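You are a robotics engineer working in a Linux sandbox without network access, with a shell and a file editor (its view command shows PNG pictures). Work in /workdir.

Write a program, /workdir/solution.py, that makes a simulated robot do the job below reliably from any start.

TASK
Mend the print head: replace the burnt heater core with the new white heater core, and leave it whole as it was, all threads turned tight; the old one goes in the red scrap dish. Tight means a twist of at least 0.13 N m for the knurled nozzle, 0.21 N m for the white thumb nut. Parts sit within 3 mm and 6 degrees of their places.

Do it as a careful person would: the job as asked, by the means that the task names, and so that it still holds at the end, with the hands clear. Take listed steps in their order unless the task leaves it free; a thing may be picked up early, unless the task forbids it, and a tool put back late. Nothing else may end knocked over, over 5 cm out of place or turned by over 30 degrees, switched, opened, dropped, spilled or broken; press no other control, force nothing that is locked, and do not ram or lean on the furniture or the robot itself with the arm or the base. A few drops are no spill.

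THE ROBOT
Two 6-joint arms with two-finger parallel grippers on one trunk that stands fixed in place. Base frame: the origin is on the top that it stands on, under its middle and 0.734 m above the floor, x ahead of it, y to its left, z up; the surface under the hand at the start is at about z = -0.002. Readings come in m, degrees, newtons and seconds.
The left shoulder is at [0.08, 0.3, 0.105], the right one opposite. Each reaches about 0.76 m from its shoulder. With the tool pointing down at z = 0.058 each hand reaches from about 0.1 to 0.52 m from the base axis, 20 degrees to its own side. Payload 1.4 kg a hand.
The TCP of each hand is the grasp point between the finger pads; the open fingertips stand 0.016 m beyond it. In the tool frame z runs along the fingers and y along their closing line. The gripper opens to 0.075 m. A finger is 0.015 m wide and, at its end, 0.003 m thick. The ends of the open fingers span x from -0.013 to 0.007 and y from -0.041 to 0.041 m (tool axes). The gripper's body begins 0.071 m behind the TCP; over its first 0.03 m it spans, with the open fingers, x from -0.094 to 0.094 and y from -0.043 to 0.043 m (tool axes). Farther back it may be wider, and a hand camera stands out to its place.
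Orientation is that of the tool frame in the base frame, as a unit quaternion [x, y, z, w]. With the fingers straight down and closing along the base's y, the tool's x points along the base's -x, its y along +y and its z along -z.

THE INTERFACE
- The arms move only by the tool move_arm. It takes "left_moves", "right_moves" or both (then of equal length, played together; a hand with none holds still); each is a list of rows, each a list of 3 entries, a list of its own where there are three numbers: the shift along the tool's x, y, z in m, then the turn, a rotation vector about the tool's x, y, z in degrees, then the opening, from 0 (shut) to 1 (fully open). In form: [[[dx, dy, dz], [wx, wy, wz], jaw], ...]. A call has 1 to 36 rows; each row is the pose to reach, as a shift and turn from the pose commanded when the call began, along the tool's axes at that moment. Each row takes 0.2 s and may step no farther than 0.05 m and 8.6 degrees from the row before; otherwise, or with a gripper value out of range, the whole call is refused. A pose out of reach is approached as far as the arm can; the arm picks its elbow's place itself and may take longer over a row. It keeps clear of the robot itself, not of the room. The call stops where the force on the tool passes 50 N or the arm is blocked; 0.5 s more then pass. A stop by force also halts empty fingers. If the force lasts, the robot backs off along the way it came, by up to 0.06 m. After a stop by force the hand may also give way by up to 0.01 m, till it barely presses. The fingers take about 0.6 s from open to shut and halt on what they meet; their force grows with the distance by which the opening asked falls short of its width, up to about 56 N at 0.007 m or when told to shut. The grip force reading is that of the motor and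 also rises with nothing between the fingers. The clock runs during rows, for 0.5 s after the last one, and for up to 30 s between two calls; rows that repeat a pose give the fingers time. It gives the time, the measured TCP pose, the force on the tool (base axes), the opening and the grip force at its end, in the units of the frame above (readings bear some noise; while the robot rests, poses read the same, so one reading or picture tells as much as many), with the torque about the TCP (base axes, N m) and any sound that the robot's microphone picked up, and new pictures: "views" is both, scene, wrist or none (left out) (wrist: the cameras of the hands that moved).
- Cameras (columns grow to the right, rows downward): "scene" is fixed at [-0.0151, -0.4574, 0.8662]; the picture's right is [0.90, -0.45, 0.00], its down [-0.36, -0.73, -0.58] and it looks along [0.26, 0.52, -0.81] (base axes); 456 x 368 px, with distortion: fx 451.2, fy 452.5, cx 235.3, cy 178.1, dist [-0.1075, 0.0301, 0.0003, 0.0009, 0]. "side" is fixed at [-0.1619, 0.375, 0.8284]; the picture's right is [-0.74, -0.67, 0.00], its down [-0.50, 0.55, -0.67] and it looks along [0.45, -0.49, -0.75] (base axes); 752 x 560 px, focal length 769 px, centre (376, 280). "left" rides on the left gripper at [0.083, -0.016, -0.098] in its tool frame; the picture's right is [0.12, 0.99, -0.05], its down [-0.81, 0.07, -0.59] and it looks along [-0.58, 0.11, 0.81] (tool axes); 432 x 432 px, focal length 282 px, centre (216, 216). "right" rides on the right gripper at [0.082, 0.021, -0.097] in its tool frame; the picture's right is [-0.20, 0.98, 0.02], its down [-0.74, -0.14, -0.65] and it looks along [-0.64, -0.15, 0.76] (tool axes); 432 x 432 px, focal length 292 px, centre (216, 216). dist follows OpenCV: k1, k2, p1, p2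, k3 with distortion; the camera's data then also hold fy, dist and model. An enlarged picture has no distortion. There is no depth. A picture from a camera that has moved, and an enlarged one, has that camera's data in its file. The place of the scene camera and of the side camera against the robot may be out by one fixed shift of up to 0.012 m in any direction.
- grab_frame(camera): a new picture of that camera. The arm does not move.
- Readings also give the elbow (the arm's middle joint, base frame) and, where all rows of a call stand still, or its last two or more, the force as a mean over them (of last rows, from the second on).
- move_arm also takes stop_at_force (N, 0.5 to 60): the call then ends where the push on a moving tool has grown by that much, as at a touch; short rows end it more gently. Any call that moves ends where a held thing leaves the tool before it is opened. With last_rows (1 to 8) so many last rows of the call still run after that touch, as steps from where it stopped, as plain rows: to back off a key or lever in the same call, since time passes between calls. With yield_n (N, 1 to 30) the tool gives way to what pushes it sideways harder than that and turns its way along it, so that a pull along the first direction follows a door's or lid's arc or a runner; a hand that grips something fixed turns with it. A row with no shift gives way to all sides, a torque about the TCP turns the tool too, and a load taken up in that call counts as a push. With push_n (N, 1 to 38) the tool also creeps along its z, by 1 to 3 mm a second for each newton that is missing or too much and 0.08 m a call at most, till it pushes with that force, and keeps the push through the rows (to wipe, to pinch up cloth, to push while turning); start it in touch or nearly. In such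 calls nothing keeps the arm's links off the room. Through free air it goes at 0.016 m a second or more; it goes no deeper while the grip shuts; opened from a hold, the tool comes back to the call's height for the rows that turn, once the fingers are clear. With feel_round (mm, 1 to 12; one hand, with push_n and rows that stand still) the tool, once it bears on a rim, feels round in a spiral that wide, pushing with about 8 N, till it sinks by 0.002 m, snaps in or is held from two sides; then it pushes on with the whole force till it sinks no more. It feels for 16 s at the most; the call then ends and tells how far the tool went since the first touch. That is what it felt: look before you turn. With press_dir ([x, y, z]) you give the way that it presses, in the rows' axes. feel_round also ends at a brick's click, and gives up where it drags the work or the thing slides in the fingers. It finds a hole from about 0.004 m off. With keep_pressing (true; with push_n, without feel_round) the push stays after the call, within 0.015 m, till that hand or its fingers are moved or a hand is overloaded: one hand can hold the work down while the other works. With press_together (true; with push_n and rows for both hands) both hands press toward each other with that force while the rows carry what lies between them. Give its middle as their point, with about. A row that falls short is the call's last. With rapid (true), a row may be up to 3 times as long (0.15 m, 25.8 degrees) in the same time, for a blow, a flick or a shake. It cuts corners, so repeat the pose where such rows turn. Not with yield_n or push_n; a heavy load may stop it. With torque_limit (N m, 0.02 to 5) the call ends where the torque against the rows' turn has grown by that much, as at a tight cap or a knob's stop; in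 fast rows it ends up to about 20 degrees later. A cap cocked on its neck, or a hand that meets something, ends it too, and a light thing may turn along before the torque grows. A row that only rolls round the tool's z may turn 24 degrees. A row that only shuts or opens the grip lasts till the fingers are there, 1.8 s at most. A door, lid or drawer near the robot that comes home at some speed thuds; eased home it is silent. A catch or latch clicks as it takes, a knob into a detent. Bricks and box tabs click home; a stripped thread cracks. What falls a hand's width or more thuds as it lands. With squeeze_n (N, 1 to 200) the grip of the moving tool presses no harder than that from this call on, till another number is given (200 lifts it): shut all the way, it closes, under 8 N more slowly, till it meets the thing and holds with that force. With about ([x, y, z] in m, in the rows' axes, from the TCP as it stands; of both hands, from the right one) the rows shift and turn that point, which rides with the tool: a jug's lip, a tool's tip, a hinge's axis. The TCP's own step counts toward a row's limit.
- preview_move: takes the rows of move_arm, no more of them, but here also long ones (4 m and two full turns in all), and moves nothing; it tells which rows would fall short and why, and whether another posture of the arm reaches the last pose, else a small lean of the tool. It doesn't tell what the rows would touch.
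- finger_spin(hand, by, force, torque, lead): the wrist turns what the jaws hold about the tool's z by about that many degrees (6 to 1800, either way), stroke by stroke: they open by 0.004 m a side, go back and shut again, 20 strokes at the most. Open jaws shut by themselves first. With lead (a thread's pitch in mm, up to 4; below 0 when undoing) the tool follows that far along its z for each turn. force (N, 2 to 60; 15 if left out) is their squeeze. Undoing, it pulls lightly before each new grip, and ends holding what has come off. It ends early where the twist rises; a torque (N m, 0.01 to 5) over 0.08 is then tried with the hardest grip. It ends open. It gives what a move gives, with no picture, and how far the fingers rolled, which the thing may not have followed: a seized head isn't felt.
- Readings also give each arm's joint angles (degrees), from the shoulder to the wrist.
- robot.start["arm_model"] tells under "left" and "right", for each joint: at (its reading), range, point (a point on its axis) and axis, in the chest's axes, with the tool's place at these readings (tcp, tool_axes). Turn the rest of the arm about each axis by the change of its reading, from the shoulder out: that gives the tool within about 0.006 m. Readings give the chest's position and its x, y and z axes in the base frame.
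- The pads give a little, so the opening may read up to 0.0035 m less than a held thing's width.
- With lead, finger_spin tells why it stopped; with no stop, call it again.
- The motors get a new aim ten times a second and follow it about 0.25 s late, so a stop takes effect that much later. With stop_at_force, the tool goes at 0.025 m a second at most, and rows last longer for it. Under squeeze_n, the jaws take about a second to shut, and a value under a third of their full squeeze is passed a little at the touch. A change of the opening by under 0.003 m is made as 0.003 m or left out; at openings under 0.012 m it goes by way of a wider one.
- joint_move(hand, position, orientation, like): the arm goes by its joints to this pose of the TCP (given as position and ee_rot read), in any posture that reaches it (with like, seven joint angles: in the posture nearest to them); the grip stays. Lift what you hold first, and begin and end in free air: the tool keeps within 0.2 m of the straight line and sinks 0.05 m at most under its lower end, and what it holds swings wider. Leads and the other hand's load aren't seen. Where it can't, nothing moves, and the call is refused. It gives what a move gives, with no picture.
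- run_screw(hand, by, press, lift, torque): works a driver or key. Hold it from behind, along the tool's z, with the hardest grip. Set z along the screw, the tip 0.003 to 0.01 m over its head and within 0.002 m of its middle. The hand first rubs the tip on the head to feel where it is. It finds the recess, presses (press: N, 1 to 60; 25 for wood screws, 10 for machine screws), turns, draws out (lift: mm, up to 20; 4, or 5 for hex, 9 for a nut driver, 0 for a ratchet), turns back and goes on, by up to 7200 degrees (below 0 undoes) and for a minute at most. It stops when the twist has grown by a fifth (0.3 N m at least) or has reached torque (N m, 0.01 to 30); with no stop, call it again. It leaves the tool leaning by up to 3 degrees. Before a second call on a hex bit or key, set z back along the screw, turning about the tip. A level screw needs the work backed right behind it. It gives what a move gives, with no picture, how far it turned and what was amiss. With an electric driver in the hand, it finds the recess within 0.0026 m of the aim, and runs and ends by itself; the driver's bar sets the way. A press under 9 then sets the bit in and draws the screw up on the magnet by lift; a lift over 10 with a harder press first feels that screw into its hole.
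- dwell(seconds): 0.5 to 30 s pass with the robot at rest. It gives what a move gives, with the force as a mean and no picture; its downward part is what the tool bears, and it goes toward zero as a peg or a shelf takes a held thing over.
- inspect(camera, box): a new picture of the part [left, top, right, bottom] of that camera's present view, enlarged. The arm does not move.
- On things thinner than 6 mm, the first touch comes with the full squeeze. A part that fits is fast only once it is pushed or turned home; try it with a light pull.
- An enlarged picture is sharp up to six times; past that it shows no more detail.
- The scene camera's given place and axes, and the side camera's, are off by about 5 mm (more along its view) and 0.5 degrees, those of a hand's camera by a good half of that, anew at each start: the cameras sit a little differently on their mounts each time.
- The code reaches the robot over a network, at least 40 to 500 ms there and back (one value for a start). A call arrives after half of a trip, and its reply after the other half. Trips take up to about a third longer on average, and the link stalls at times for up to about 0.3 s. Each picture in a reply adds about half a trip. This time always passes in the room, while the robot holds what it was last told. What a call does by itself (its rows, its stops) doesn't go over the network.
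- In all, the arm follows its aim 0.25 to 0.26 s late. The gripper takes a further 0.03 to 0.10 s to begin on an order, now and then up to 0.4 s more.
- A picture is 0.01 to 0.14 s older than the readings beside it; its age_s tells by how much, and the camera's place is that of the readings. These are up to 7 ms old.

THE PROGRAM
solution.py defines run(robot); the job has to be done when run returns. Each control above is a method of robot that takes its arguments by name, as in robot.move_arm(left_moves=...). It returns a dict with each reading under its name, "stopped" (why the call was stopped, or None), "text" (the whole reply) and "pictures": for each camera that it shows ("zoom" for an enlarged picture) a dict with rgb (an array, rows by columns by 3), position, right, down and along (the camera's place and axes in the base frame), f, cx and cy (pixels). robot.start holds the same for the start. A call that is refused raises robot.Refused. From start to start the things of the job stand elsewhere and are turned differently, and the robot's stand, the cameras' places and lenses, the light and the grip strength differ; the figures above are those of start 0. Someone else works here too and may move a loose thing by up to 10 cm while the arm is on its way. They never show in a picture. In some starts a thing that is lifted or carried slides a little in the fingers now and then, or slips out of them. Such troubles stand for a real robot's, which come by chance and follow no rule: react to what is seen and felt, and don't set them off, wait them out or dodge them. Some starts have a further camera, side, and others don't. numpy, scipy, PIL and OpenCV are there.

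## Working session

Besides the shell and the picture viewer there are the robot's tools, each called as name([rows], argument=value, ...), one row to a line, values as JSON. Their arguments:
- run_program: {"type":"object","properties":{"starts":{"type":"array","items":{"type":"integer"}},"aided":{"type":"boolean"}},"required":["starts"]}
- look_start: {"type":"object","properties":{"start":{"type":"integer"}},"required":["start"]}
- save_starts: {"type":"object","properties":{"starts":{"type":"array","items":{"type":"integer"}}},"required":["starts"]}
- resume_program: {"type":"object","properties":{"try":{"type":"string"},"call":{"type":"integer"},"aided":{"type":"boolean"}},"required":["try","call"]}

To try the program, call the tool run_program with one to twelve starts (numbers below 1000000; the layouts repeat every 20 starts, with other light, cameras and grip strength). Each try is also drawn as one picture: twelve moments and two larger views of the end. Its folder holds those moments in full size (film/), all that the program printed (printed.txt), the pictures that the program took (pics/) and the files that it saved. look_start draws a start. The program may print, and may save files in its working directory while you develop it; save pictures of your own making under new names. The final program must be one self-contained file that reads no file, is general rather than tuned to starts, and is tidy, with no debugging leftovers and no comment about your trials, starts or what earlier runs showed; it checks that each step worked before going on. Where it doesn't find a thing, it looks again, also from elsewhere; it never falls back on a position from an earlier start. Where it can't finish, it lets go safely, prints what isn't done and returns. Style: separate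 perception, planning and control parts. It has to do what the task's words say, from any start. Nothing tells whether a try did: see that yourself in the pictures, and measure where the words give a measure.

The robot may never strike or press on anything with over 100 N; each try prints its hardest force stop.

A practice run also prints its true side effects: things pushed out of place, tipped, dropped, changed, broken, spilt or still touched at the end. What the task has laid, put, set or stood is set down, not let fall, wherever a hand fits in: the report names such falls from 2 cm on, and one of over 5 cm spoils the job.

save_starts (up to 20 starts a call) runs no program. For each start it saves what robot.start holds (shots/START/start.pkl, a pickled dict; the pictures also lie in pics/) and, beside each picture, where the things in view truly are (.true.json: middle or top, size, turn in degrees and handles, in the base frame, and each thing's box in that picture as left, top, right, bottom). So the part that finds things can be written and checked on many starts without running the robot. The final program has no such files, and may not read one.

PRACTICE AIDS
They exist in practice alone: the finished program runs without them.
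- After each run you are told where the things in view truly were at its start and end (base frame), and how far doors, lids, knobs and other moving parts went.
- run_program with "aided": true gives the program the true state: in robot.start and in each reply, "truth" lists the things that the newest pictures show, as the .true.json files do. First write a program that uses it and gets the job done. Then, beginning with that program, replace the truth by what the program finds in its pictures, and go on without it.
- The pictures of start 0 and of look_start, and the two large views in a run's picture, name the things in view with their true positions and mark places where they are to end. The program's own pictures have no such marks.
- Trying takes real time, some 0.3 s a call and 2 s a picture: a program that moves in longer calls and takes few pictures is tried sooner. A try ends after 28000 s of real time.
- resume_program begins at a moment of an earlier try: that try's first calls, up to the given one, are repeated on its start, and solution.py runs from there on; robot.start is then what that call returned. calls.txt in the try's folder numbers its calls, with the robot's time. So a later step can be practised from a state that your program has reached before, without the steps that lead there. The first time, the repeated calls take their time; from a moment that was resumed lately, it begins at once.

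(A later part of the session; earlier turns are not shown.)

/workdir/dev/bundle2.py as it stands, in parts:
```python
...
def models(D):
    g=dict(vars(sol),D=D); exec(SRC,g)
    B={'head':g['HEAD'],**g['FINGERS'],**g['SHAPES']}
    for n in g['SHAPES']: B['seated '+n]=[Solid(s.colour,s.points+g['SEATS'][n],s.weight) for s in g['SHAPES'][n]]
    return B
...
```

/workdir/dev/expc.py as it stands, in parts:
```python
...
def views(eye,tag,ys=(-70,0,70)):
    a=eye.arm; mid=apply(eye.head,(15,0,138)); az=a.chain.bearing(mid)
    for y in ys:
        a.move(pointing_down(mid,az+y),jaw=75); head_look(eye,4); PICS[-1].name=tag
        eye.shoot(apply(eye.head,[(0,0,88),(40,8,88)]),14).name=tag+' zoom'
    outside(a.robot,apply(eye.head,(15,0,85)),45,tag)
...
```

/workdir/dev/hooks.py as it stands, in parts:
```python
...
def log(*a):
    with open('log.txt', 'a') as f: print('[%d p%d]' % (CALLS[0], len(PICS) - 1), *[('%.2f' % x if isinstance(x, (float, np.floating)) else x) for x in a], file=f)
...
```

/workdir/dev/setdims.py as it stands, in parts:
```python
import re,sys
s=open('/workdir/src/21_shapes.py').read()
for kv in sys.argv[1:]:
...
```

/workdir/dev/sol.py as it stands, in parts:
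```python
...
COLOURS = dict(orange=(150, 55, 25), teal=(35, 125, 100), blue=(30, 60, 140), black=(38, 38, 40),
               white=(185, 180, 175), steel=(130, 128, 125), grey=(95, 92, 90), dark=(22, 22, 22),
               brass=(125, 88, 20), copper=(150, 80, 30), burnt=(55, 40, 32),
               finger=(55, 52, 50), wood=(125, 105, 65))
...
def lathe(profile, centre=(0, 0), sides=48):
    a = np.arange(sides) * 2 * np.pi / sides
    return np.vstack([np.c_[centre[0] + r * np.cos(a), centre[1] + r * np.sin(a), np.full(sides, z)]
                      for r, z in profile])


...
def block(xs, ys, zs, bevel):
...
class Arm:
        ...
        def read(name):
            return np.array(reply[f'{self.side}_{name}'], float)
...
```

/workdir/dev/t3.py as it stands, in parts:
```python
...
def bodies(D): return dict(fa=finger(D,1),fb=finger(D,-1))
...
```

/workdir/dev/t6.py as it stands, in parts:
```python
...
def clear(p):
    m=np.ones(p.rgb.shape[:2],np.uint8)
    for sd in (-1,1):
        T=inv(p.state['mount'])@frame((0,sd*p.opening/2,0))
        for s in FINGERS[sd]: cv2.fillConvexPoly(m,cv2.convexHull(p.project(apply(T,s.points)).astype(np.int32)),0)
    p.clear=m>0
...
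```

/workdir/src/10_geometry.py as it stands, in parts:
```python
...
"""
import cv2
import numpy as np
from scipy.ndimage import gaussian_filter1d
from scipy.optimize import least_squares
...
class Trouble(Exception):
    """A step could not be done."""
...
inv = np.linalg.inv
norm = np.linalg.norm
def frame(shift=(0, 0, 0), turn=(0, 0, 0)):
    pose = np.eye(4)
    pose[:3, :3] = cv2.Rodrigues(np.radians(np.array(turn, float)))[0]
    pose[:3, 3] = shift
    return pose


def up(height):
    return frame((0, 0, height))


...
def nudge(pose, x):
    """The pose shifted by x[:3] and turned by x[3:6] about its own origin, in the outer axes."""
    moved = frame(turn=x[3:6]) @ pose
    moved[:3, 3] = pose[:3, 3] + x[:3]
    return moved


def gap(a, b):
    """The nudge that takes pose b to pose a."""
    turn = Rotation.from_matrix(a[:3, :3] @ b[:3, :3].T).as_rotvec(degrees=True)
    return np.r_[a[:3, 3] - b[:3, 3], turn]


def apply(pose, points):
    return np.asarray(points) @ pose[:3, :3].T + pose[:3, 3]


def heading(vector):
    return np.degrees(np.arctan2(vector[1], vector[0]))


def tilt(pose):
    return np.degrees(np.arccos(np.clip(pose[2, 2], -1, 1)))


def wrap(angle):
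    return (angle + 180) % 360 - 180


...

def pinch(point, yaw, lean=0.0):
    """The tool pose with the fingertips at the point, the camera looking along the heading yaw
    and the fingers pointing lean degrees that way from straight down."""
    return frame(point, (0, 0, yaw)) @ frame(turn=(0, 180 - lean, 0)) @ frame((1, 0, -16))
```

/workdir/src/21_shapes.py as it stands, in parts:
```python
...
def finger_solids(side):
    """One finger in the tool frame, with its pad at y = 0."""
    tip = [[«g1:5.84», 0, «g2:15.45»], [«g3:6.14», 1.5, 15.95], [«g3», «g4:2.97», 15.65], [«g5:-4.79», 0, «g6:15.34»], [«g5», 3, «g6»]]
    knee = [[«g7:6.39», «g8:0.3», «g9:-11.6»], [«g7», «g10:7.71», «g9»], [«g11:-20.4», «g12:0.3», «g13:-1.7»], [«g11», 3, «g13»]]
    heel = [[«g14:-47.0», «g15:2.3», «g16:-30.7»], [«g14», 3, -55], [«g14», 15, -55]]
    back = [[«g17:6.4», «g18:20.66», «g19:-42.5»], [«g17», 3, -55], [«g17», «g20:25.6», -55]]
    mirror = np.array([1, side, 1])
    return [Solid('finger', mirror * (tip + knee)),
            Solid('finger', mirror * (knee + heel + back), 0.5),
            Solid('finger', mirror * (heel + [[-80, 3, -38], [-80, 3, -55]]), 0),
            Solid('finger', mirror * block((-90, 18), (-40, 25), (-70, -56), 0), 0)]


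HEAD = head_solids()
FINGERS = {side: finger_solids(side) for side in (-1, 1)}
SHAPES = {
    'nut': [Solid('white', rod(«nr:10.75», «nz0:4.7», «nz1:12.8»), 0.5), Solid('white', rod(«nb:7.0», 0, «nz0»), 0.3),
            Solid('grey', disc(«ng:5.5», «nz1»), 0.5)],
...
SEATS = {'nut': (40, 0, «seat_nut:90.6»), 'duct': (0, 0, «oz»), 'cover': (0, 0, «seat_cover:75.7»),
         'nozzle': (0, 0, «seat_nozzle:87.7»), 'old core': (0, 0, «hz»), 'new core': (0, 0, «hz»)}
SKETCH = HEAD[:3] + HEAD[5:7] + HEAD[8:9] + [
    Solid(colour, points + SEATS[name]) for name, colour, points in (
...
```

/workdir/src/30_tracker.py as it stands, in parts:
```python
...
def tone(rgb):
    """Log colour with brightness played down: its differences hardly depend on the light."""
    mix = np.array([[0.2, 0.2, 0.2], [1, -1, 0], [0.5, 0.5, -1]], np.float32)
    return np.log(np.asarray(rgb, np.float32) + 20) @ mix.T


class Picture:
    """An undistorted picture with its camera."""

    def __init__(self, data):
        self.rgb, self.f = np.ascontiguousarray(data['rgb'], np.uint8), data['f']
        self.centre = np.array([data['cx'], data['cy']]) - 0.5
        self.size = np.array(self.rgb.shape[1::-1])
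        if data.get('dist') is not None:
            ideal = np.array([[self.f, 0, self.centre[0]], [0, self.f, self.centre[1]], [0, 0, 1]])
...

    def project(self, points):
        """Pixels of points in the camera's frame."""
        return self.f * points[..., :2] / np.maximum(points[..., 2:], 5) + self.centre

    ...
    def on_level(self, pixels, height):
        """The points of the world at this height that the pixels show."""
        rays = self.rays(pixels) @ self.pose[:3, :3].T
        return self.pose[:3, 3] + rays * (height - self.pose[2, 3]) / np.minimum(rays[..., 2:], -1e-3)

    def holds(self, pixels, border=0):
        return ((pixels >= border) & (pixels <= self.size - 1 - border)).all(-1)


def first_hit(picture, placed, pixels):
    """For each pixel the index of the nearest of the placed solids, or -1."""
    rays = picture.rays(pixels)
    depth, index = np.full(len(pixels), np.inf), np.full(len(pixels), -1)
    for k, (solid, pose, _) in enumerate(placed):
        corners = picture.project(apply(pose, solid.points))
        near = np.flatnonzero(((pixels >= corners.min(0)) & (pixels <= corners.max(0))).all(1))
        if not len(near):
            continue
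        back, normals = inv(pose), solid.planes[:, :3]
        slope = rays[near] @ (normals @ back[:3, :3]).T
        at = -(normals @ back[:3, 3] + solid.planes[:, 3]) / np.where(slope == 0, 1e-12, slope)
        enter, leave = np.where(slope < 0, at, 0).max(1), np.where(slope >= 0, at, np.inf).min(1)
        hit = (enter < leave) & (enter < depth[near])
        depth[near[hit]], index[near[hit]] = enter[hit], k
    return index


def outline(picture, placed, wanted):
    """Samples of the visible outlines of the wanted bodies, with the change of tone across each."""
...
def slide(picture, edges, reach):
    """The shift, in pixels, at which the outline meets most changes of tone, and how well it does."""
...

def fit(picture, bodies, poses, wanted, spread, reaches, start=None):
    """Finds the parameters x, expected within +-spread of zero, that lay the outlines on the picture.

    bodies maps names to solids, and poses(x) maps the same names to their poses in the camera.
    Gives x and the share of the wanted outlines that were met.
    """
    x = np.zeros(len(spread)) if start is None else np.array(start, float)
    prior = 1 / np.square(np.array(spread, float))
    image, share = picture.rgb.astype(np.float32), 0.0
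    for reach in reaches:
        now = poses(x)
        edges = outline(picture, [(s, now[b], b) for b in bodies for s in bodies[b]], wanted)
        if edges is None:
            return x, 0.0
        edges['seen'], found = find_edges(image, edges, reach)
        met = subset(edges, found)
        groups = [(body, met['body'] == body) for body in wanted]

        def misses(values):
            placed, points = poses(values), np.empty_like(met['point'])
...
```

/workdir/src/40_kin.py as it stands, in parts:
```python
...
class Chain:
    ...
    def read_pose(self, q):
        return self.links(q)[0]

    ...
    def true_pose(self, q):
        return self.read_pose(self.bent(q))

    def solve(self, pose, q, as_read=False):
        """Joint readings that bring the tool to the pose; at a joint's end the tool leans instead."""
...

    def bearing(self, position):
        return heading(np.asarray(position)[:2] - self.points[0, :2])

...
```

View /workdir/pics/a.png

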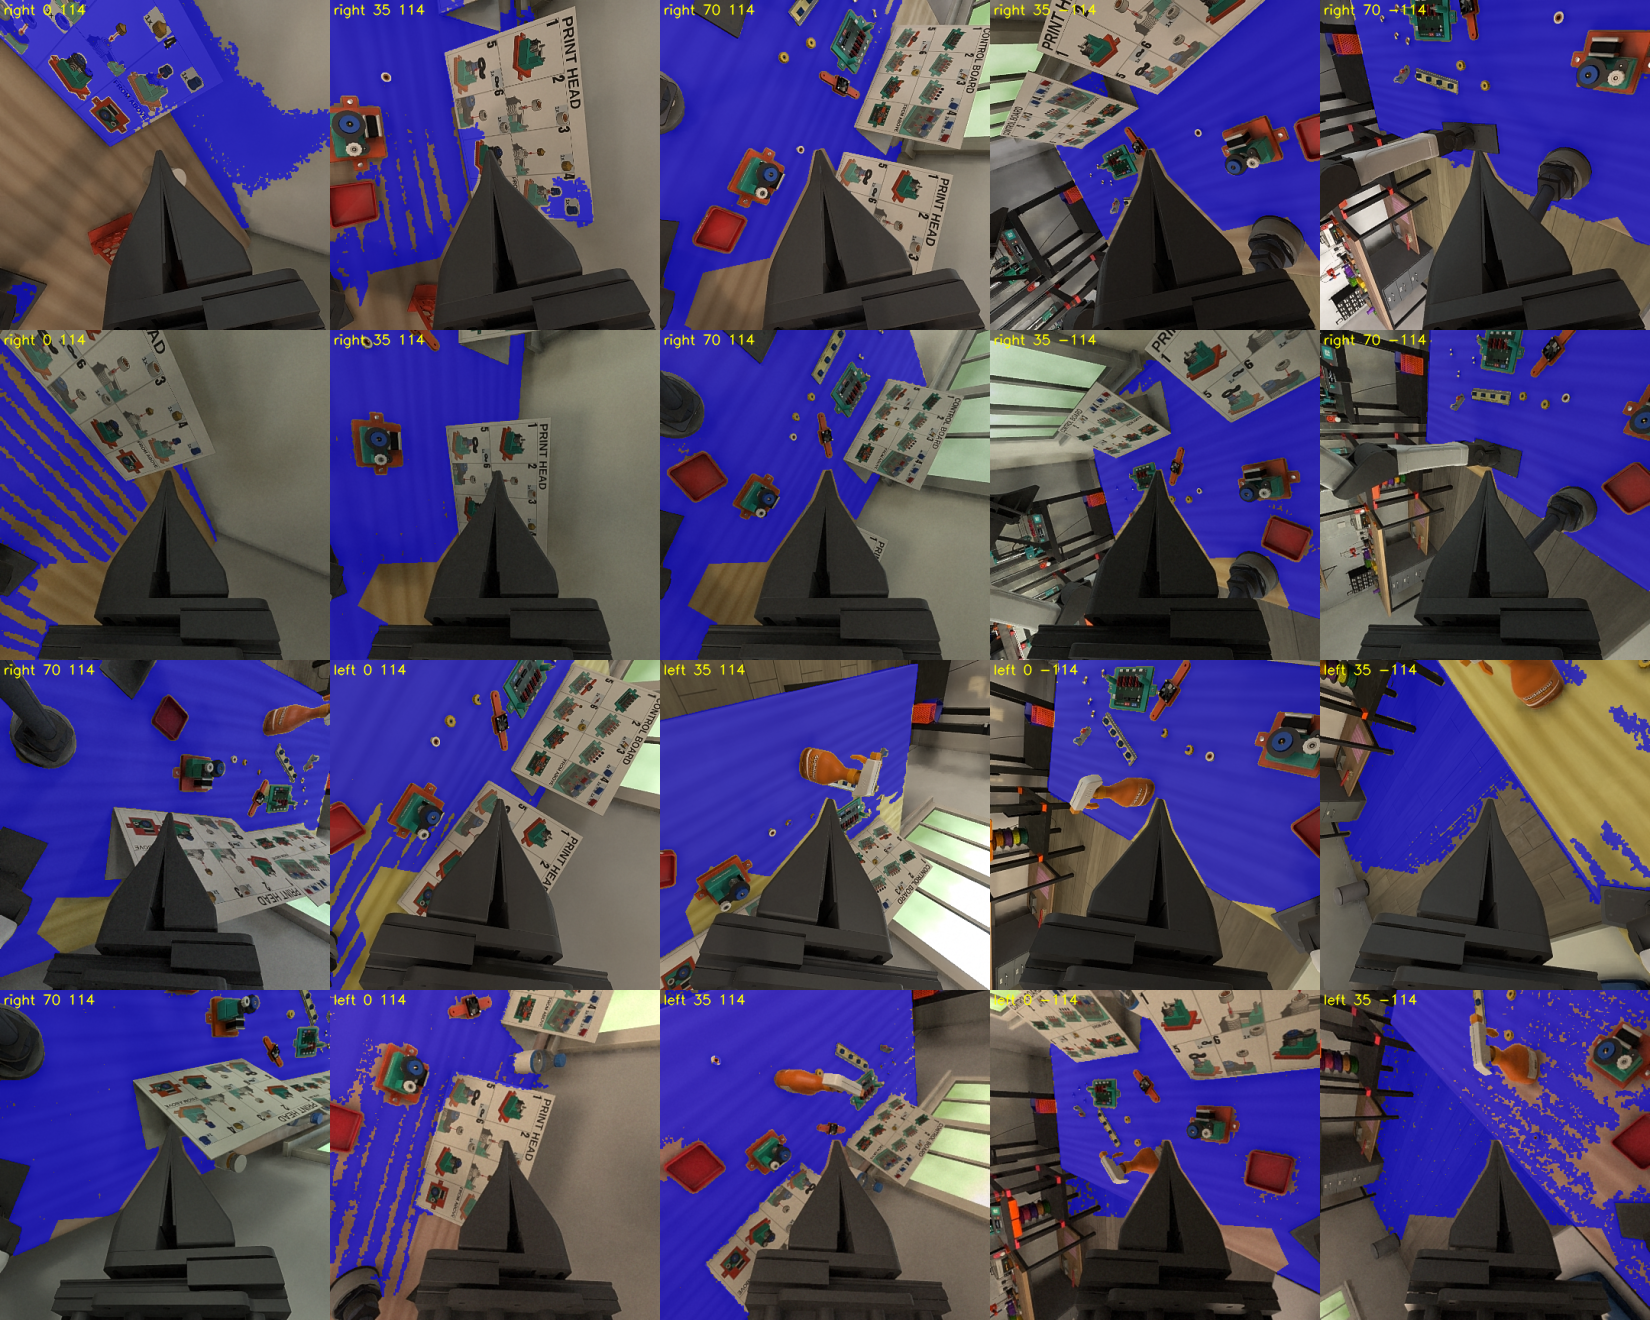

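```bash
cd /workdir && mkdir -p old && cp -r src old/src_v1 && python3 - <<'E'
import re
s=open('src/30_tracker.py').read()
old=s[s.index("class Picture:"):s.index("    def project(")]
new='''def wood_like(rgb, wood):
    """Which pixels have the hue of the wood, in light or in shadow."""
    def hue(colour):
        colour = np.asarray(colour, np.float32) + 3
        return np.log(colour[..., :2] / colour[..., 1:])

    rgb, own = cv2.GaussianBlur(rgb.astype(np.float32), (0, 0), 0.8), hue(wood)
    along, across = np.moveaxis(hue(rgb) @ np.array([own, own[::-1] * [-1, 1]]).T / (own @ own), 2, 0)
    brightness = rgb.sum(2) / np.sum(wood)
    return (along > 0.7) & (along < 1.6) & (abs(across) < 0.2) & (brightness > 0.35) & (brightness < 1.8)


class Picture:
    """A picture of a hand camera; clear tells which pixels the hand leaves free."""

    def __init__(self, data, wood):
        self.rgb, self.f = np.ascontiguousarray(data['rgb'], np.uint8), data['f']
        self.centre = np.array([data['cx'], data['cy']]) - 0.5
        self.size = np.array(self.rgb.shape[1::-1])
        if data.get('dist') is not None:
            ideal = np.array([[self.f, 0, self.centre[0]], [0, self.f, self.centre[1]], [0, 0, 1]])
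            lens = ideal.copy()
            lens[1, 1] = data.get('fy', self.f)
            self.rgb = cv2.undistort(self.rgb, lens, np.array(data['dist'], float), None, ideal)
        axes = Rotation.from_matrix(np.c_[data['right'], data['down'], data['along']])
        self.pose = frame(np.array(data['position']) * 1e3, axes.as_rotvec(degrees=True))
        self.woody, self.clear = wood_like(self.rgb, wood), np.ones(self.rgb.shape[:2], bool)
        self.wood = np.median(self.rgb[self.woody], axis=0) if self.woody.mean() > 0.1 else wood

    def silhouette(self, placed, margin):
        """Which pixels lie on the placed solids or within margin pixels of them."""
        mask = np.zeros(self.rgb.shape[:2], np.uint8)
        for solid, pose, _ in placed:
            cv2.fillConvexPoly(mask, cv2.convexHull(self.project(apply(pose, solid.points)).astype(np.int32)), 1)
        return cv2.dilate(mask, np.ones((2 * margin + 1, 2 * margin + 1))) > 0

    def from_above(self, image, grid, height):
        """What the image holds for a grid of places at this height; zero outside the picture."""
        pixels = self.pixels(np.dstack([grid, np.full(grid.shape[:2], height)])).astype(np.float32)
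        return cv2.remap(image.astype(np.float32), pixels, None, cv2.INTER_LINEAR)

'''
s=s.replace(old,new)
old=s[s.index("def fit("):s.index("    x = np.zeros(len(spread))")]
new='''def fit(picture, poses, wanted, spread, reaches):
    """Finds the parameters x, expected within +-spread of zero, that lay the outlines on the picture.

    poses(x) maps the names of bodies to their poses in the camera.  Gives x and the share of the
    wanted bodies' outlines that was met.
    """
'''
s=s.replace(old,new).replace("x = np.zeros(len(spread)) if start is None else np.array(start, float)\n    prior = 1 / np.square(np.array(spread, float))","x, prior = np.zeros(len(spread)), 1 / np.square(np.array(spread, float))")
s=s.replace("""        now = poses(x)
        edges = outline(picture, [(s, now[b], b) for b in bodies for s in bodies[b]], wanted)""","""        edges = outline(picture, solids_at(poses(x)), wanted)""")
s=s.replace("def first_hit(","""def solids_at(poses):
    \"\"\"The placed solids (solid, pose, body) of bodies at the given poses.\"\"\"
    return [(solid, pose, body) for body, pose in poses.items() for solid in SHAPES[body]]


def first_hit(""")
open('src/30_tracker.py','w').write(s)

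s=open('src/21_shapes.py').read()
s=s.replace("block((-90, 18), (-40, 25), (-70, -56), 0)","block((-90, -8), (-40, 25), (-70, -56), 0)")
s=s.replace("""FINGERS = {side: finger_solids(side) for side in (-1, 1)}
SHAPES = {
""","""FINGERS = {'finger -y': -1, 'finger +y': 1}
SHAPES = {
    'head': HEAD,
    **{name: finger_solids(side) for name, side in FINGERS.items()},
""")
s=s.replace("SKETCH = HEAD","SHAPES['sketch of the head'] = HEAD")
open('src/21_shapes.py','w').write(s)

s=open('src/10_geometry.py').read()
s=s.replace("import cv2\n","from collections import namedtuple\n\nimport cv2\n",1)
s=s.replace('''def pinch(''','''def square_grid(centre, half, cell):
    steps = np.arange(-half, half + cell / 2, cell)
    return np.asarray(centre)[:2] + np.dstack(np.meshgrid(steps, steps, indexing='ij'))


def pinch(''')
open('src/10_geometry.py','w').write(s)

s=open('src/40_kin.py').read()
s=s.replace('''    def bearing(''','''    def posture(self, pose):
        """The joint readings for the pose, with the elbow up."""
        bearing, mirror = self.bearing(pose[:3, 3]), self.axes[0, 2]
        roll = wrap(bearing + 90 - heading(pose[:3, 1]))
        return self.solve(pose, [mirror * bearing, 25, 78, 70, 90, mirror * np.clip(roll, -110, 110)])

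    def reaches(self, pose):
        miss = gap(pose, self.true_pose(self.posture(pose)))
        return norm(miss[:3]) < 0.5 and norm(miss[3:]) < 0.7

    def bearing(''')
open('src/40_kin.py','w').write(s)
E
git mv 2>/dev/null; mv src/45_eye.py src/38_eye.py
cat > src/25_world.py <<'E'
# Per part: the width across the grip, the fingertips' height above its foot, the lift that frees
# it from its seat, and the squeeze (N) to carry it with.
Handling = namedtuple('Handling', 'width tip entry squeeze')
HANDLING = {'nut': Handling(21.5, 4.5, 9.5, 30), 'duct': Handling(46, 1.5, 24, 30),
            'cover': Handling(27, 7, 28.5, 4), 'nozzle': Handling(15.5, 2.3, 6.5, 30),
            'old core': Handling(19.8, 3, 18.5, 30), 'new core': Handling(19.8, 3, 18.5, 30)}

# Per threaded part: its pitch, how high above its seat it rests before the thread takes, and the
# twist (N m) to turn it to, which leaves room for the friction in the torque readings.
Thread = namedtuple('Thread', 'pitch rest twist')
THREADS = {'nut': Thread(0.8, 5.5, 0.40), 'nozzle': Thread(1.0, 4.0, 0.29)}


class World:
    """What one arm knows of the work, in the frame of its own calibration."""

    def __init__(self):
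        self.head, self.width, self.height = None, 0.96, 1.0
        self.seated = dict.fromkeys(('old core', 'nozzle', 'cover', 'duct', 'nut'), 0.0)  # height over the seat
        self.loose = {}                    # poses of the parts that lie about
        self.held, self.hold = None, None  # the part in the hand, and its pose in the tool
        self.dish = None                   # the middle of the dish

    def scale(self, taller=0.0):
        return np.diag([self.width, self.width, self.height * (1 + taller / 100), 1])

    def level(self):
        """The height of the bench."""
        return self.head[2, 3] - 1

    def on_head(self, points):
        return apply(self.head @ self.scale(), points)

    def top(self):
        return self.on_head((15, 0, 105))

    def seat(self, name):
        return self.head @ frame(apply(self.scale(), SEATS[name]))

    def corners(self, name, pose):
        return apply(pose @ self.scale(), np.vstack([solid.points for solid in SHAPES[name]]))


E
cat > src/35_spotting.py <<'E'
# ======================================================================================
# Perception: first guesses from wide pictures
# ======================================================================================

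def resemblance(picture, poses, body):
    """How well, from -1 to 1, the colours on and around a body agree with those of the models."""
    placed = solids_at(poses)
    corners = np.vstack([picture.project(apply(poses[body], solid.points)) for solid in SHAPES[body]])
    pixels = corners.min(0) + square_grid((0.5, 0.5), 0.625, 0.05).reshape(-1, 2) * np.ptp(corners, axis=0)
    pixels = pixels[picture.holds(pixels)].round().astype(int)
    pixels = pixels[picture.clear[pixels[:, 1], pixels[:, 0]]]
    if len(pixels) < 400:
        return -1.0
    tones = tone([COLOURS[solid.colour] for solid, _, _ in placed] + [picture.wood])
    expected, seen = tones[first_hit(picture, placed, pixels)], tone(picture.rgb[pixels[:, 1], pixels[:, 0]])
    expected, seen = expected - expected.mean(0), seen - seen.mean(0)
    return float((expected * seen).sum() / (norm(expected) * norm(seen) + 1e-6))


def patches(mask, least):
    """The outlines of the mask's patches of at least so many pixels."""
    found, _ = cv2.findContours(mask.astype(np.uint8), cv2.RETR_EXTERNAL, cv2.CHAIN_APPROX_NONE)
    return [patch[:, 0] for patch in found if cv2.contourArea(patch) >= least]


def bare_wood(picture):
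    """Which pixels show the bare bench."""
    mask = cv2.morphologyEx((picture.woody & picture.clear).astype(np.uint8), cv2.MORPH_OPEN, np.ones((3, 3)))
    _, labels, stats, _ = cv2.connectedComponentsWithStats(mask, connectivity=4)
    return (mask > 0) & (stats[labels, cv2.CC_STAT_AREA] > 600)


def red_things(picture):
    red, green, blue = np.moveaxis(picture.rgb + 5.0, 2, 0)
    return (red > 1.8 * green) & (red > 1.5 * blue) & (blue > 0.55 * green) & picture.clear


def head_guesses(picture, scale):
    """Poses of the whole head that explain a blue patch as its cover, the best first."""
    red, green, blue = np.moveaxis(picture.rgb + 10.0, 2, 0)
    view, sketch, guesses = inv(picture.pose), 'sketch of the head', []
    for patch in patches((blue > 1.5 * red) & (blue > 1.2 * green), 20):
        place = picture.on_level(patch.mean(0), 90)
        width = np.sqrt(cv2.contourArea(patch)) * apply(view, place)[2] / picture.f
        if 16 < width < 50 and norm(place) < 900:
            poses = [frame(place - [0, 0, 90], (0, 0, yaw)) for yaw in range(0, 360, 10)]
            scores = [resemblance(picture, {sketch: view @ pose @ scale}, sketch) for pose in poses]
            guesses.append((max(scores), poses[np.argmax(scores)]))
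    return [pose for score, pose in sorted(guesses, key=lambda guess: -guess[0]) if score > 0.45]


def dish_guesses(picture, mask, level):
    """The middles of the mask's patches that have the square rim of the dish."""
    guesses = []
    for patch in patches(cv2.morphologyEx(mask.astype(np.uint8), cv2.MORPH_OPEN, np.ones((3, 3))), 200):
        rim = picture.on_level(patch, level + 18)[:, :2].astype(np.float32)
        middle, sides, _ = cv2.minAreaRect(rim)
        if 58 < min(sides) and max(sides) < min(120, 1.3 * min(sides)) \
                and cv2.contourArea(rim) > 0.85 * np.prod(sides):
            guesses.append(np.array(middle))
    return guesses


def part_guesses(picture, mask, name, grid, level):
    """Places where the picture shows, within the mask, a spot of the part's colour, the best first."""
    step = tone(COLOURS[SHAPES[name][0].colour]) - tone(picture.wood)
    change = (tone(picture.rgb) - tone(picture.wood)) / norm(step)
    like = change @ step / norm(step)
    unlike = np.sqrt(np.maximum((change ** 2).sum(2) - like ** 2, 0))
    likeness = picture.from_above(np.clip(np.minimum(like, 2.5 - like) - unlike, 0, 0.7) * mask, grid, level + 8)
    bare = picture.from_above(bare_wood(picture), grid, level)
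    size = HANDLING[name].width / norm(grid[0, 1] - grid[0, 0])
    score = cv2.GaussianBlur(likeness, (0, 0), 0.35 * size) - cv2.GaussianBlur(likeness, (0, 0), size)
    score *= cv2.GaussianBlur(bare, (0, 0), size)
    peaks = (score > 0.015) & (score == cv2.dilate(score, np.ones((int(2 * size), int(2 * size)))))
    return grid[peaks][np.argsort(-score[peaks])]


E
cat > src/38_eye.py <<'E'
class Eye:
    """The hand camera of one arm; it keeps that arm's World up to date."""

    PIVOT = frame((15, 0, 60))

    def __init__(self, arm):
        self.arm, self.world = arm, World()
        self.wood = COLOURS['wood']
        self.wide = Picture(arm.robot.start['pictures'][arm.side], self.wood)
        self.mount = inv(arm.read) @ self.wide.pose
        self.views, self.wood_samples = [], []

    def shoot(self, points=None, margin=8.0):
        """A picture, enlarged about the points if they are given."""
        arm, wide = self.arm, self.wide
        camera = arm.pose() @ self.mount
        if points is None:
            data = arm.robot.grab_frame(camera=arm.side)['pictures'][arm.side]
        else:
            local = apply(inv(camera), np.atleast_2d(points))
            pixels = wide.project(local)
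            half = np.ptp(pixels, axis=0).max() / 2 + margin * wide.f / max(local[:, 2].min(), 10)
            half = int(np.clip(half, wide.size[0] / 12, wide.size.min() / 2))
            middle = np.clip((pixels.min(0) + pixels.max(0)) / 2, half, wide.size - half).astype(int)
            box = np.r_[middle - half, middle + half].tolist()
            data = arm.robot.inspect(camera=arm.side, box=box)['pictures']['zoom']
        picture = Picture(data, self.wood)
        picture.pose = camera
        picture.clear = ~picture.silhouette(solids_at(self.hand(self.mount)), 5)
        return picture

    def hand(self, mount):
        """The fingers and what they hold, as poses in the camera."""
        world = self.world
        poses = {name: inv(mount) @ frame((0, side * self.arm.opening / 2, 0)) for name, side in FINGERS.items()}
        if world.held:
            poses[world.held] = inv(mount) @ world.hold @ world.scale()
        return poses

    def scene(self, picture, head, taller=0.0):
        """The head at this pose, the parts on it and the hand, as poses in the camera."""
        head = inv(picture.pose) @ head @ self.world.scale(taller)
        parts = {name: head @ frame(SEATS[name]) @ up(rise / self.world.height)
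                 for name, rise in self.world.seated.items()}
        return {'head': head, **parts, **self.hand(self.mount)}

    def calibrate_mount(self):
        """Finds how the camera sits on the hand from the outlines of the fingers."""
        tips = apply(self.arm.pose(), [(0, 35, 16), (0, -35, 16), (0, 0, -20)])
        for points, spread, reaches in ((None, 2.5, (16, 10, 6, 3, 3)), (tips, 0.5, (6, 3, 3))):
            x, share = fit(self.shoot(points), lambda x: self.hand(nudge(self.mount, x)), list(FINGERS),
                           [spread] * 3 + [spread / 14] * 3, reaches)
            log('mount', x, share)  # DEV
            if share < 0.6:
                return False
            self.mount = nudge(self.mount, x)
        return True

    def see_head(self, head, spread, reaches, margin=8.0):
        """Fits the head near the given pose: the picture, the pose, its added height in % and the fit's share."""
        box = [(x, y, z) for x in (-30, 55) for y in (-28, 30) for z in (10, 100)]
        picture = self.shoot(apply(head @ self.world.scale(), box), margin)

        def placed(x):
            return nudge(head @ self.PIVOT, x) @ inv(self.PIVOT)

        x, share = fit(picture, lambda x: self.scene(picture, placed(x), x[6]),
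                       ['head', *(name for name in self.world.seated if name not in THREADS)], spread, reaches)
        log('head', share, x)  # DEV
        return picture, placed(x), x[6], share

    def study_head(self, head, spread, reaches, margin=8.0):
        """Takes a view of the head into the calibration, if the head is there."""
        world = self.world
        picture, head, taller, share = self.see_head(head, spread, reaches, margin)
        if share < 0.55:
            return False
        local = inv(picture.pose) @ head
        local[:3, 3] /= world.width
        self.views.append((self.arm.q.copy(), local))
        shape = world.height * (1 + taller / 100) / world.width
        world.head, world.width = calibrate(self.arm.chain, self.views, self.mount, self.PIVOT)
        world.height = shape * world.width
        self.arm.forget_bias()
        log('cal', self.arm.chain.offset, self.arm.chain.sag, world.width * 100, world.height * 100, world.head[:3, 3])  # DEV
        return True

    def search_head(self):
        """Looks for the head in a wide picture, and learns the wood's colour from around it."""
        picture = self.shoot()
        taller = 8 / (1 + 2 * len(self.views))
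        for guess in head_guesses(picture, self.world.scale())[:2]:
            if self.study_head(guess, [20, 20, 25, 3, 3, 12, taller], (40, 28, 20, 12, 8, 5, 3, 3), 35):
                pixels = picture.pixels(apply(guess, lathe([(85, 0), (105, 0)], (10, 0))))
                u, v = pixels[picture.holds(pixels)].astype(int).T
                self.wood_samples.extend(picture.rgb[v, u][picture.clear[v, u]])
                self.wood = np.median(self.wood_samples, axis=0)
                return

    def locate(self):
        """Finds the tool's true pose from the head's outlines; gives the picture."""
        for spread, reaches in ((3, (16, 10, 6, 3, 3)), (8, (36, 24, 16, 10, 6, 3, 3))):
            picture, seen, _, share = self.see_head(self.world.head, [spread] * 3 + [spread / 4] * 3 + [0.01], reaches)
            if share > 0.5:
                picture.pose = self.world.head @ inv(seen) @ picture.pose
                self.arm.correct(picture.pose @ inv(self.mount))
                return picture
        raise Trouble('the head is not to be seen where it was')

    def fit_part(self, picture, name, pose, spread, reaches, axes=np.eye(4)):
        """Refines a part's pose; spread tells how far it may shift and turn in the given axes.
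        Gives the pose and how sure it is, from 0 to 1, that the part is there."""
        others, view, scale = self.scene(picture, self.world.head), inv(picture.pose), self.world.scale()

        def placed(x):
            return nudge(pose, np.r_[axes[:3, :3] @ x[:3], axes[:3, :3] @ x[3:]])

        def poses(x):
            return {**others, name: view @ placed(x) @ scale}

        x, share = fit(picture, poses, [name], spread, reaches)
        alike = resemblance(picture, poses(x), name)
        log('fit', name, share, alike, x)  # DEV
        return placed(x), (share + max(alike, 0)) / 2

    def see_loose(self, name, pose, reach):
        """The pose of a part that stands within reach of the given pose, or None."""
        picture = self.shoot(self.world.corners(name, pose), reach + 8)
        local = inv(picture.pose) @ pose @ self.world.scale()
        edges = outline(picture, solids_at({name: local}), [name])
        if edges is None:
            return None
        if reach > 10:
            shift, _ = slide(picture, edges, reach * picture.f / local[2, 3])
            pose = frame(picture.on_level(picture.pixels(pose[:3, 3]) + shift, pose[2, 3]) - pose[:3, 3]) @ pose
        pose, sure = self.fit_part(picture, name, pose, [4, 4, 2, 0.01, 0.01, 8 if name == 'duct' else 0.01],
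                                   (20, 12, 8, 4, 3))
        return pose if sure > 0.55 else None

    def see_held(self):
        """Finds how the part sits in the fingers."""
        world, tool = self.world, self.arm.pose()
        picture = self.shoot(world.corners(world.held, tool @ world.hold), 14)
        pose, sure = self.fit_part(picture, world.held, tool @ world.hold,
                                   [1.5, 0.3, 0.6, 0.3, 2, 2 if world.held == 'duct' else 0.01], (20, 12, 8, 4, 3), tool)
        if sure < 0.4:
            raise Trouble(f'the {world.held} does not sit well in the fingers')
        world.hold = inv(tool) @ pose

    def see_seated(self, name):
        """Looks at the head and measures how high above its seat the part sits."""
        world, picture = self.world, self.locate()
        seat = world.seat(name)
        pose, sure = self.fit_part(picture, name, up(world.seated[name]) @ seat,
                                   [0.1, 0.1, 3, 0.2, 0.2, 0.2], (10, 6, 4, 3))
        if sure < 0.35:
            raise Trouble(f'the {name} is not to be seen on the head')
        world.seated[name] = pose[2, 3] - seat[2, 3]
        return world.seated[name]

    def beside_head(self, picture):
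        """Which pixels show neither the hand nor the head."""
        return ~picture.silhouette(solids_at(self.scene(picture, self.world.head)), 4)

    def spot_shows(self, mask_of, spot, radius):
        """Whether a new picture shows the kind of surface that mask_of picks all round the spot."""
        picture, grid = self.shoot(), square_grid(spot, radius, 2)
        seen = (picture.from_above(picture.clear, grid, spot[2]) > 0.9) & (norm(grid - spot[:2], axis=2) < radius)
        log('spot', seen.mean(), picture.from_above(mask_of(picture), grid, spot[2])[seen].mean())  # DEV
        return seen.mean() < 0.1 or picture.from_above(mask_of(picture), grid, spot[2])[seen].mean() > 0.85


E
cat >> src/40_kin.py <<'E'
def calibrate(chain, views, mount, pivot):
    """Sets the chain's offsets and sag from views of the head, each the joint readings and the pose
    in the camera of a head of unit width.  Gives the head's pose and width."""
    loads = [chain.load(q) for q, _ in views]
    last = chain.read_pose(views[-1][0]) @ mount @ views[-1][1]

    def misses(x):
        head, rows = frame(x[12:15], (0, 0, x[15])) @ pivot, []
        for (q, unit), load in zip(views, loads):
            camera = chain.read_pose(q + x[:6] + x[6:12] * load) @ mount
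            miss = gap(camera @ frame(unit[:3, 3] * (x[16] - 1)) @ unit @ pivot, head)
            ray = head[:3, 3] - camera[:3, 3]
            far = max(1.0, norm(unit[:3, 3]) / 280)
            across = miss[:3] - (1 - 1 / far ** 2) * ray * (miss[:3] @ ray) / (ray @ ray)
            rows += [across / (0.5 * far), miss[3:] / (0.17 * far ** 2)]
        return np.r_[np.ravel(rows), x[:6] / 2, (x[6:12] - chain.SAG) / chain.SAG_SPREAD,
                     x[14] / 6, (x[16] - 0.96) / 0.06]

    start = np.r_[chain.offset, chain.SAG, last[:2, 3], 0, heading(last[:3, 0]), 0.96]
    x = least_squares(misses, start, loss='soft_l1', f_scale=2).x
    chain.offset, chain.sag = x[:6], x[6:12]
    chain.misses = misses(x)[:6 * len(views)].reshape(-1, 6)  # DEV
    return frame(x[12:15], (0, 0, x[15])), x[16]


E
cat > src/45_plan.py <<'E'
# ======================================================================================
# Planning: free space, grasps and paths
# ======================================================================================

class BenchMap:
    """The room above the bench: space is free where a picture shows bare wood through it."""

    CELL, LAYER, LAYERS = 5.0, 12.0, 28

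    def __init__(self, pictures, centre, world):
        self.grid, self.level = square_grid(centre, 680, self.CELL), world.level()
        masks = [bare_wood(picture) for picture in pictures]
        local = apply(inv(world.head @ world.scale()), np.dstack([self.grid, np.zeros(self.grid.shape[:2])]))
        free = (abs(local[..., :2] - [10, 8]) < [75, 62]).all(2)
        self.rooms = []
        for layer in range(self.LAYERS):
            for picture, mask in zip(pictures, masks):
                free |= picture.from_above(mask, self.grid, self.level + layer * self.LAYER) > 0.9
            self.rooms.append(self.CELL * (distance_transform_edt(free) - distance_transform_edt(~free)))
        self.rooms = np.array(self.rooms, np.float32)

    def room(self, points):
        """How far each point is, on its level, from space that is not known to be free."""
        cells = np.clip(((points[..., :2] - self.grid[0, 0]) / self.CELL).round().astype(int), 0, len(self.grid) - 1)
        layers = np.clip((points[..., 2] - self.level) // self.LAYER, 0, self.LAYERS - 1).astype(int)
        return self.rooms[layers, cells[..., 0], cells[..., 1]]


def hand_points(jaw):
    """Points on the outside of the hand, in the tool frame."""
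    finger = [(6, 3, 16), (-5, 3, 16), (-20, 4, -2), (6, 8, -12), (-34, 4, -16), (-47, 4, -31), (6, 21, -42)]
    fingers = [(x, side * (jaw / 2 + y), z) for x, y, z in finger for side in (-1, 1)]
    body = [(x, y, z) for x in np.linspace(-94, 100, 10) for y in (-45, -15, 15, 45)
            for z in (-56 if x < 0 else -71, -125)]
    wrist = [(x, y, z) for x in (-85, -5) for y in (-40, 40) for z in (-170, -220)]
    return np.array(fingers + body + wrist)


class Planner:
    """Chooses where and how the hand goes."""

    LEANS = (0, 5, 10, 15, 20, 28, 36)
    ROLLS = np.arange(-105, 106, 15)

    def __init__(self, chain, world):
        self.chain, self.world, self.map = chain, world, None

    def jaw(self, name):
        """The opening with which to go round a part."""
        return HANDLING[name].width * self.world.width + 14

    def distance_to_things(self, points, but=None):
        """How far the points are from the head, the dish and the loose parts."""
        world = self.world
        local = apply(inv(world.head @ world.scale()), points)
        boxes = [((-62, 2, 0), (82, 26, 7)), ((-40, -34, 0), (60, 62, 13)), ((-26, -24, 0), (52, 53, 54)),
                 ((-23, -23, 0), (51, 25, 105))]
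        distances = [norm(local - np.clip(local, low, high), axis=-1) for low, high in boxes]
        posts = [(world.dish, 55, 25)] if but != 'dish' else []
        for name, pose in world.loose.items():
            if name != but:
                corners = world.corners(name, pose)
                middle, radius = cv2.minEnclosingCircle(corners[:, :2].astype(np.float32))
                posts.append((middle, radius, corners[:, 2].max() - world.level()))
        for middle, radius, height in posts:
            distances.append(np.maximum(norm(points[..., :2] - middle, axis=-1) - radius,
                                        points[..., 2] - world.level() - height))
        return np.min(distances, axis=0)

    def crowding(self, pose, jaw, but=None):
        """A cost that grows as the hand at this pose comes near anything but the thing named."""
        points = apply(pose, hand_points(jaw))
        cost = norm(np.clip(25 - self.map.room(points[points[:, 2] > self.world.level() + 25]), 0, 45)) / 3
        if but != 'head':
            cost += 3 * norm(np.clip(14 - self.distance_to_things(points, but), 0, 14))
        return cost

    def pinch_on(self, name, pose, yaw, lean):
        """The tool's pose for gripping the upright part."""
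        tip = HANDLING[name].tip * self.world.height + 5 * np.sin(np.radians(lean))
        return pinch(pose[:3, 3] + [0, 0, tip], yaw, lean)

    def lift(self, name):
        """How far above its seat a part is clear of the head."""
        return HANDLING[name].entry * self.world.height + 5

    def best(self, options):
        """Of the options (cost, poses) the first pose of the cheapest whose poses are all in reach."""
        for _, poses in sorted(options, key=lambda option: option[0]):
            if all(self.chain.reaches(pose) for pose in poses):
                log('best cost', _, 'lean', 180 - tilt(poses[0]), 'q', self.chain.posture(poses[0]))  # DEV
                return poses[0]
        raise Trouble('a place is out of reach')

    def grasp_cost(self, name, pose, yaw, lean):
        """Straight grasps are cheapest; the duct is taken across its arm, best with its ear in view."""
        cost = 0.5 * lean + 0.03 * abs(wrap(yaw - self.chain.bearing(pose[:3, 3])))
        if name == 'duct':
            off = abs(wrap(yaw - heading(-pose[:3, 0])))
            cost += 0.1 * off + (np.inf if 47 < off < 133 else 0)
        return cost

    def grasps(self, name, pose, leans=LEANS):
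        """The ways (cost, tool pose) to grip the upright part."""
        yaws = self.chain.bearing(pose[:3, 3]) + self.ROLLS
        ways = [(self.grasp_cost(name, pose, yaw, lean), self.pinch_on(name, pose, yaw, lean))
                for yaw in yaws for lean in leans]
        return [way for way in ways if way[0] < np.inf]

    def grasp_on_head(self, name):
        lift = up(self.lift(name))
        return self.best([(cost + 0.3 * self.crowding(tool, self.jaw(name), 'head'), [tool, lift @ tool])
                          for cost, tool in self.grasps(name, self.world.seat(name))])

    def stroke(self, name):
        """The lean, and the lowest and highest yaw, for turning a threaded part."""
        seat = self.world.seat(name)
        bearing, found = self.chain.bearing(seat[:3, 3]), []
        for lean in self.LEANS:
            roll = 0
            while roll <= 105 and all(
                    self.chain.reaches(self.pinch_on(name, up(self.lift(name)) @ seat, bearing + way * roll, lean))
                    for way in (-1, 1)):
                roll += 15
            found.append((roll - 15, lean))
            if roll > 105:
                break
        roll, lean = max(found, key=lambda stroke: stroke[0] - 2 * stroke[1])
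        if roll < 30:
            raise Trouble(f'the {name} is out of reach')
        log('stroke', name, found, roll, lean)  # DEV
        return lean, bearing - roll, bearing + roll

    def seat_poses(self, name, hold):
        """The tool poses that put the held part on its seat; a round part may stand at any turn."""
        seat = self.world.seat(name)
        return [seat @ inv(hold)] if name == 'duct' else self.turns(seat, hold)

    def turns(self, pose, hold):
        """The tool poses, one for each roll of the wrist, that put the held part there at any turn."""
        yaw = heading((pose @ inv(hold))[:3, 1]) - 90 - self.chain.bearing(pose[:3, 3])
        return [nudge(pose, [0, 0, 0, 0, 0, roll - yaw]) @ inv(hold) for roll in self.ROLLS]

    def grasp_on_bench(self, name):
        """A grasp of the loose part with which it can also be put on its seat."""
        pose, lift = self.world.loose[name], up(self.lift(name))
        least = self.stroke(name)[0] if name in THREADS else 180 - tilt(self.grasp_on_head(name))
        options = []
        for cost, tool in self.grasps(name, pose, [lean for lean in self.LEANS if lean > least - 1]):
            seated = [lift @ self.world.seat(name) @ inv(pose) @ tool] if name == 'duct' else []
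            options.append((cost + self.crowding(tool, self.jaw(name) + 6, name), [tool, up(20) @ tool, *seated]))
        return self.best(options)

    def seating(self, name):
        """The pose on its seat to which to bring the held part."""
        hold, lift = self.world.hold, up(self.lift(name))
        wanted = self.stroke(name)[2] if name in THREADS else self.chain.bearing(self.world.top())
        tool = self.best([(0.1 * abs(wrap(heading(tool[:3, 1]) - 90 - wanted))
                           + (name not in THREADS) * 0.3 * self.crowding(tool, self.jaw(name), 'head'),
                           [tool, lift @ tool]) for tool in self.seat_poses(name, hold)])
        return tool @ hold

    def setting_down(self, spots, but=None):
        """The tool pose that stands the held part on the best of the spots (cost, place)."""
        world = self.world
        return self.best([(cost + 0.05 * abs(roll) + self.crowding(tool, self.jaw(world.held) + 6, but),
                           [tool, up(30) @ tool])
                          for cost, place in spots
                          for roll, tool in zip(self.ROLLS, self.turns(frame(place), world.hold))])

    def parking_spots(self, avoid):
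        """Free spots (cost, place) of the bench near the head, away from the places to avoid."""
        world = self.world
        places = square_grid(world.top(), 300, 15).reshape(-1, 2)
        places = np.c_[places, np.full(len(places), world.level())]
        need = 62 if world.held == 'duct' else 30
        room = np.minimum(self.map.room(places), self.distance_to_things(places))
        for place in avoid:
            room = np.minimum(room, norm(places - place, axis=1) - 20)
        reach = norm(places[:, :2] - self.chain.points[0, :2], axis=1)
        away = norm(places[:, :2] - world.top()[:2], axis=1)
        cost = (0.08 * abs(away - 150) + 0.5 * np.maximum(abs(reach - 280) - 80, 0)
                + 0.4 * np.maximum(need + 25 - room, 0) + 4 * np.maximum(need - room, 0)
                + 0.3 * np.maximum(110 - self.map.room(places + [0, 0, 90]), 0))
        return [(cost[i], places[i]) for i in np.argsort(cost)[:12] if room[i] > 0.6 * need]

    def route(self, start, end, jaw):
        """Poses from start up, over and down to end, clear of the head and of tall things."""
        def roll(pose):
            return wrap(heading(pose[:3, 1]) - 90 - self.chain.bearing(pose[:3, 3]))

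        turn = roll(end) - roll(start) + wrap(self.chain.bearing(end[:3, 3]) - self.chain.bearing(start[:3, 3]))
        step, routes = np.r_[end[:2, 3] - start[:2, 3], 0, 0, 0, turn], []
        for extra in (0, 60, 130, 200):
            height = max(self.world.top()[2] + 38 + extra, end[2, 3])
            first, last = up(height - start[2, 3]) @ start, up(height - end[2, 3]) @ end
            cost = max(self.crowding(nudge(first, step * t), jaw, 'head') for t in np.linspace(0, 1, 9))
            routes.append((cost + 0.25 * extra, [first, nudge(first, step / 2), last, end]))
        log('route', [round(r[0]) for r in routes])  # DEV
        return min(routes, key=lambda route: route[0])[1]


E
sed -i 's/from scipy.ndimage import gaussian_filter1d/from scipy.ndimage import distance_transform_edt, gaussian_filter1d/' src/10_geometry.py
tail -c 300 src/40_kin.py | head -3; grep -n -B3 "^def calibrate" src/40_kin.py; grep -a -h "heard" runs/01[19]_start0/log.txt | cut -c1-250
```

```text
[chain.offset, chain.SAG, last[:2, 3], 0, heading(last[:3, 0]), 0.96]
    x = least_squares(misses, start, loss='soft_l1', f_scale=2).x
    chain.offset, chain.sag = x[:6], x[6:12]
90-        return norm(np.asarray(position)[:2] - self.points[0, :2])
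91-
92-
93:def calibrate(chain, views, mount, pivot):
[188 p23] REPLY move_arm None ['heard: pop']
[452 p11] REPLY move_arm None ['heard: snap']
```

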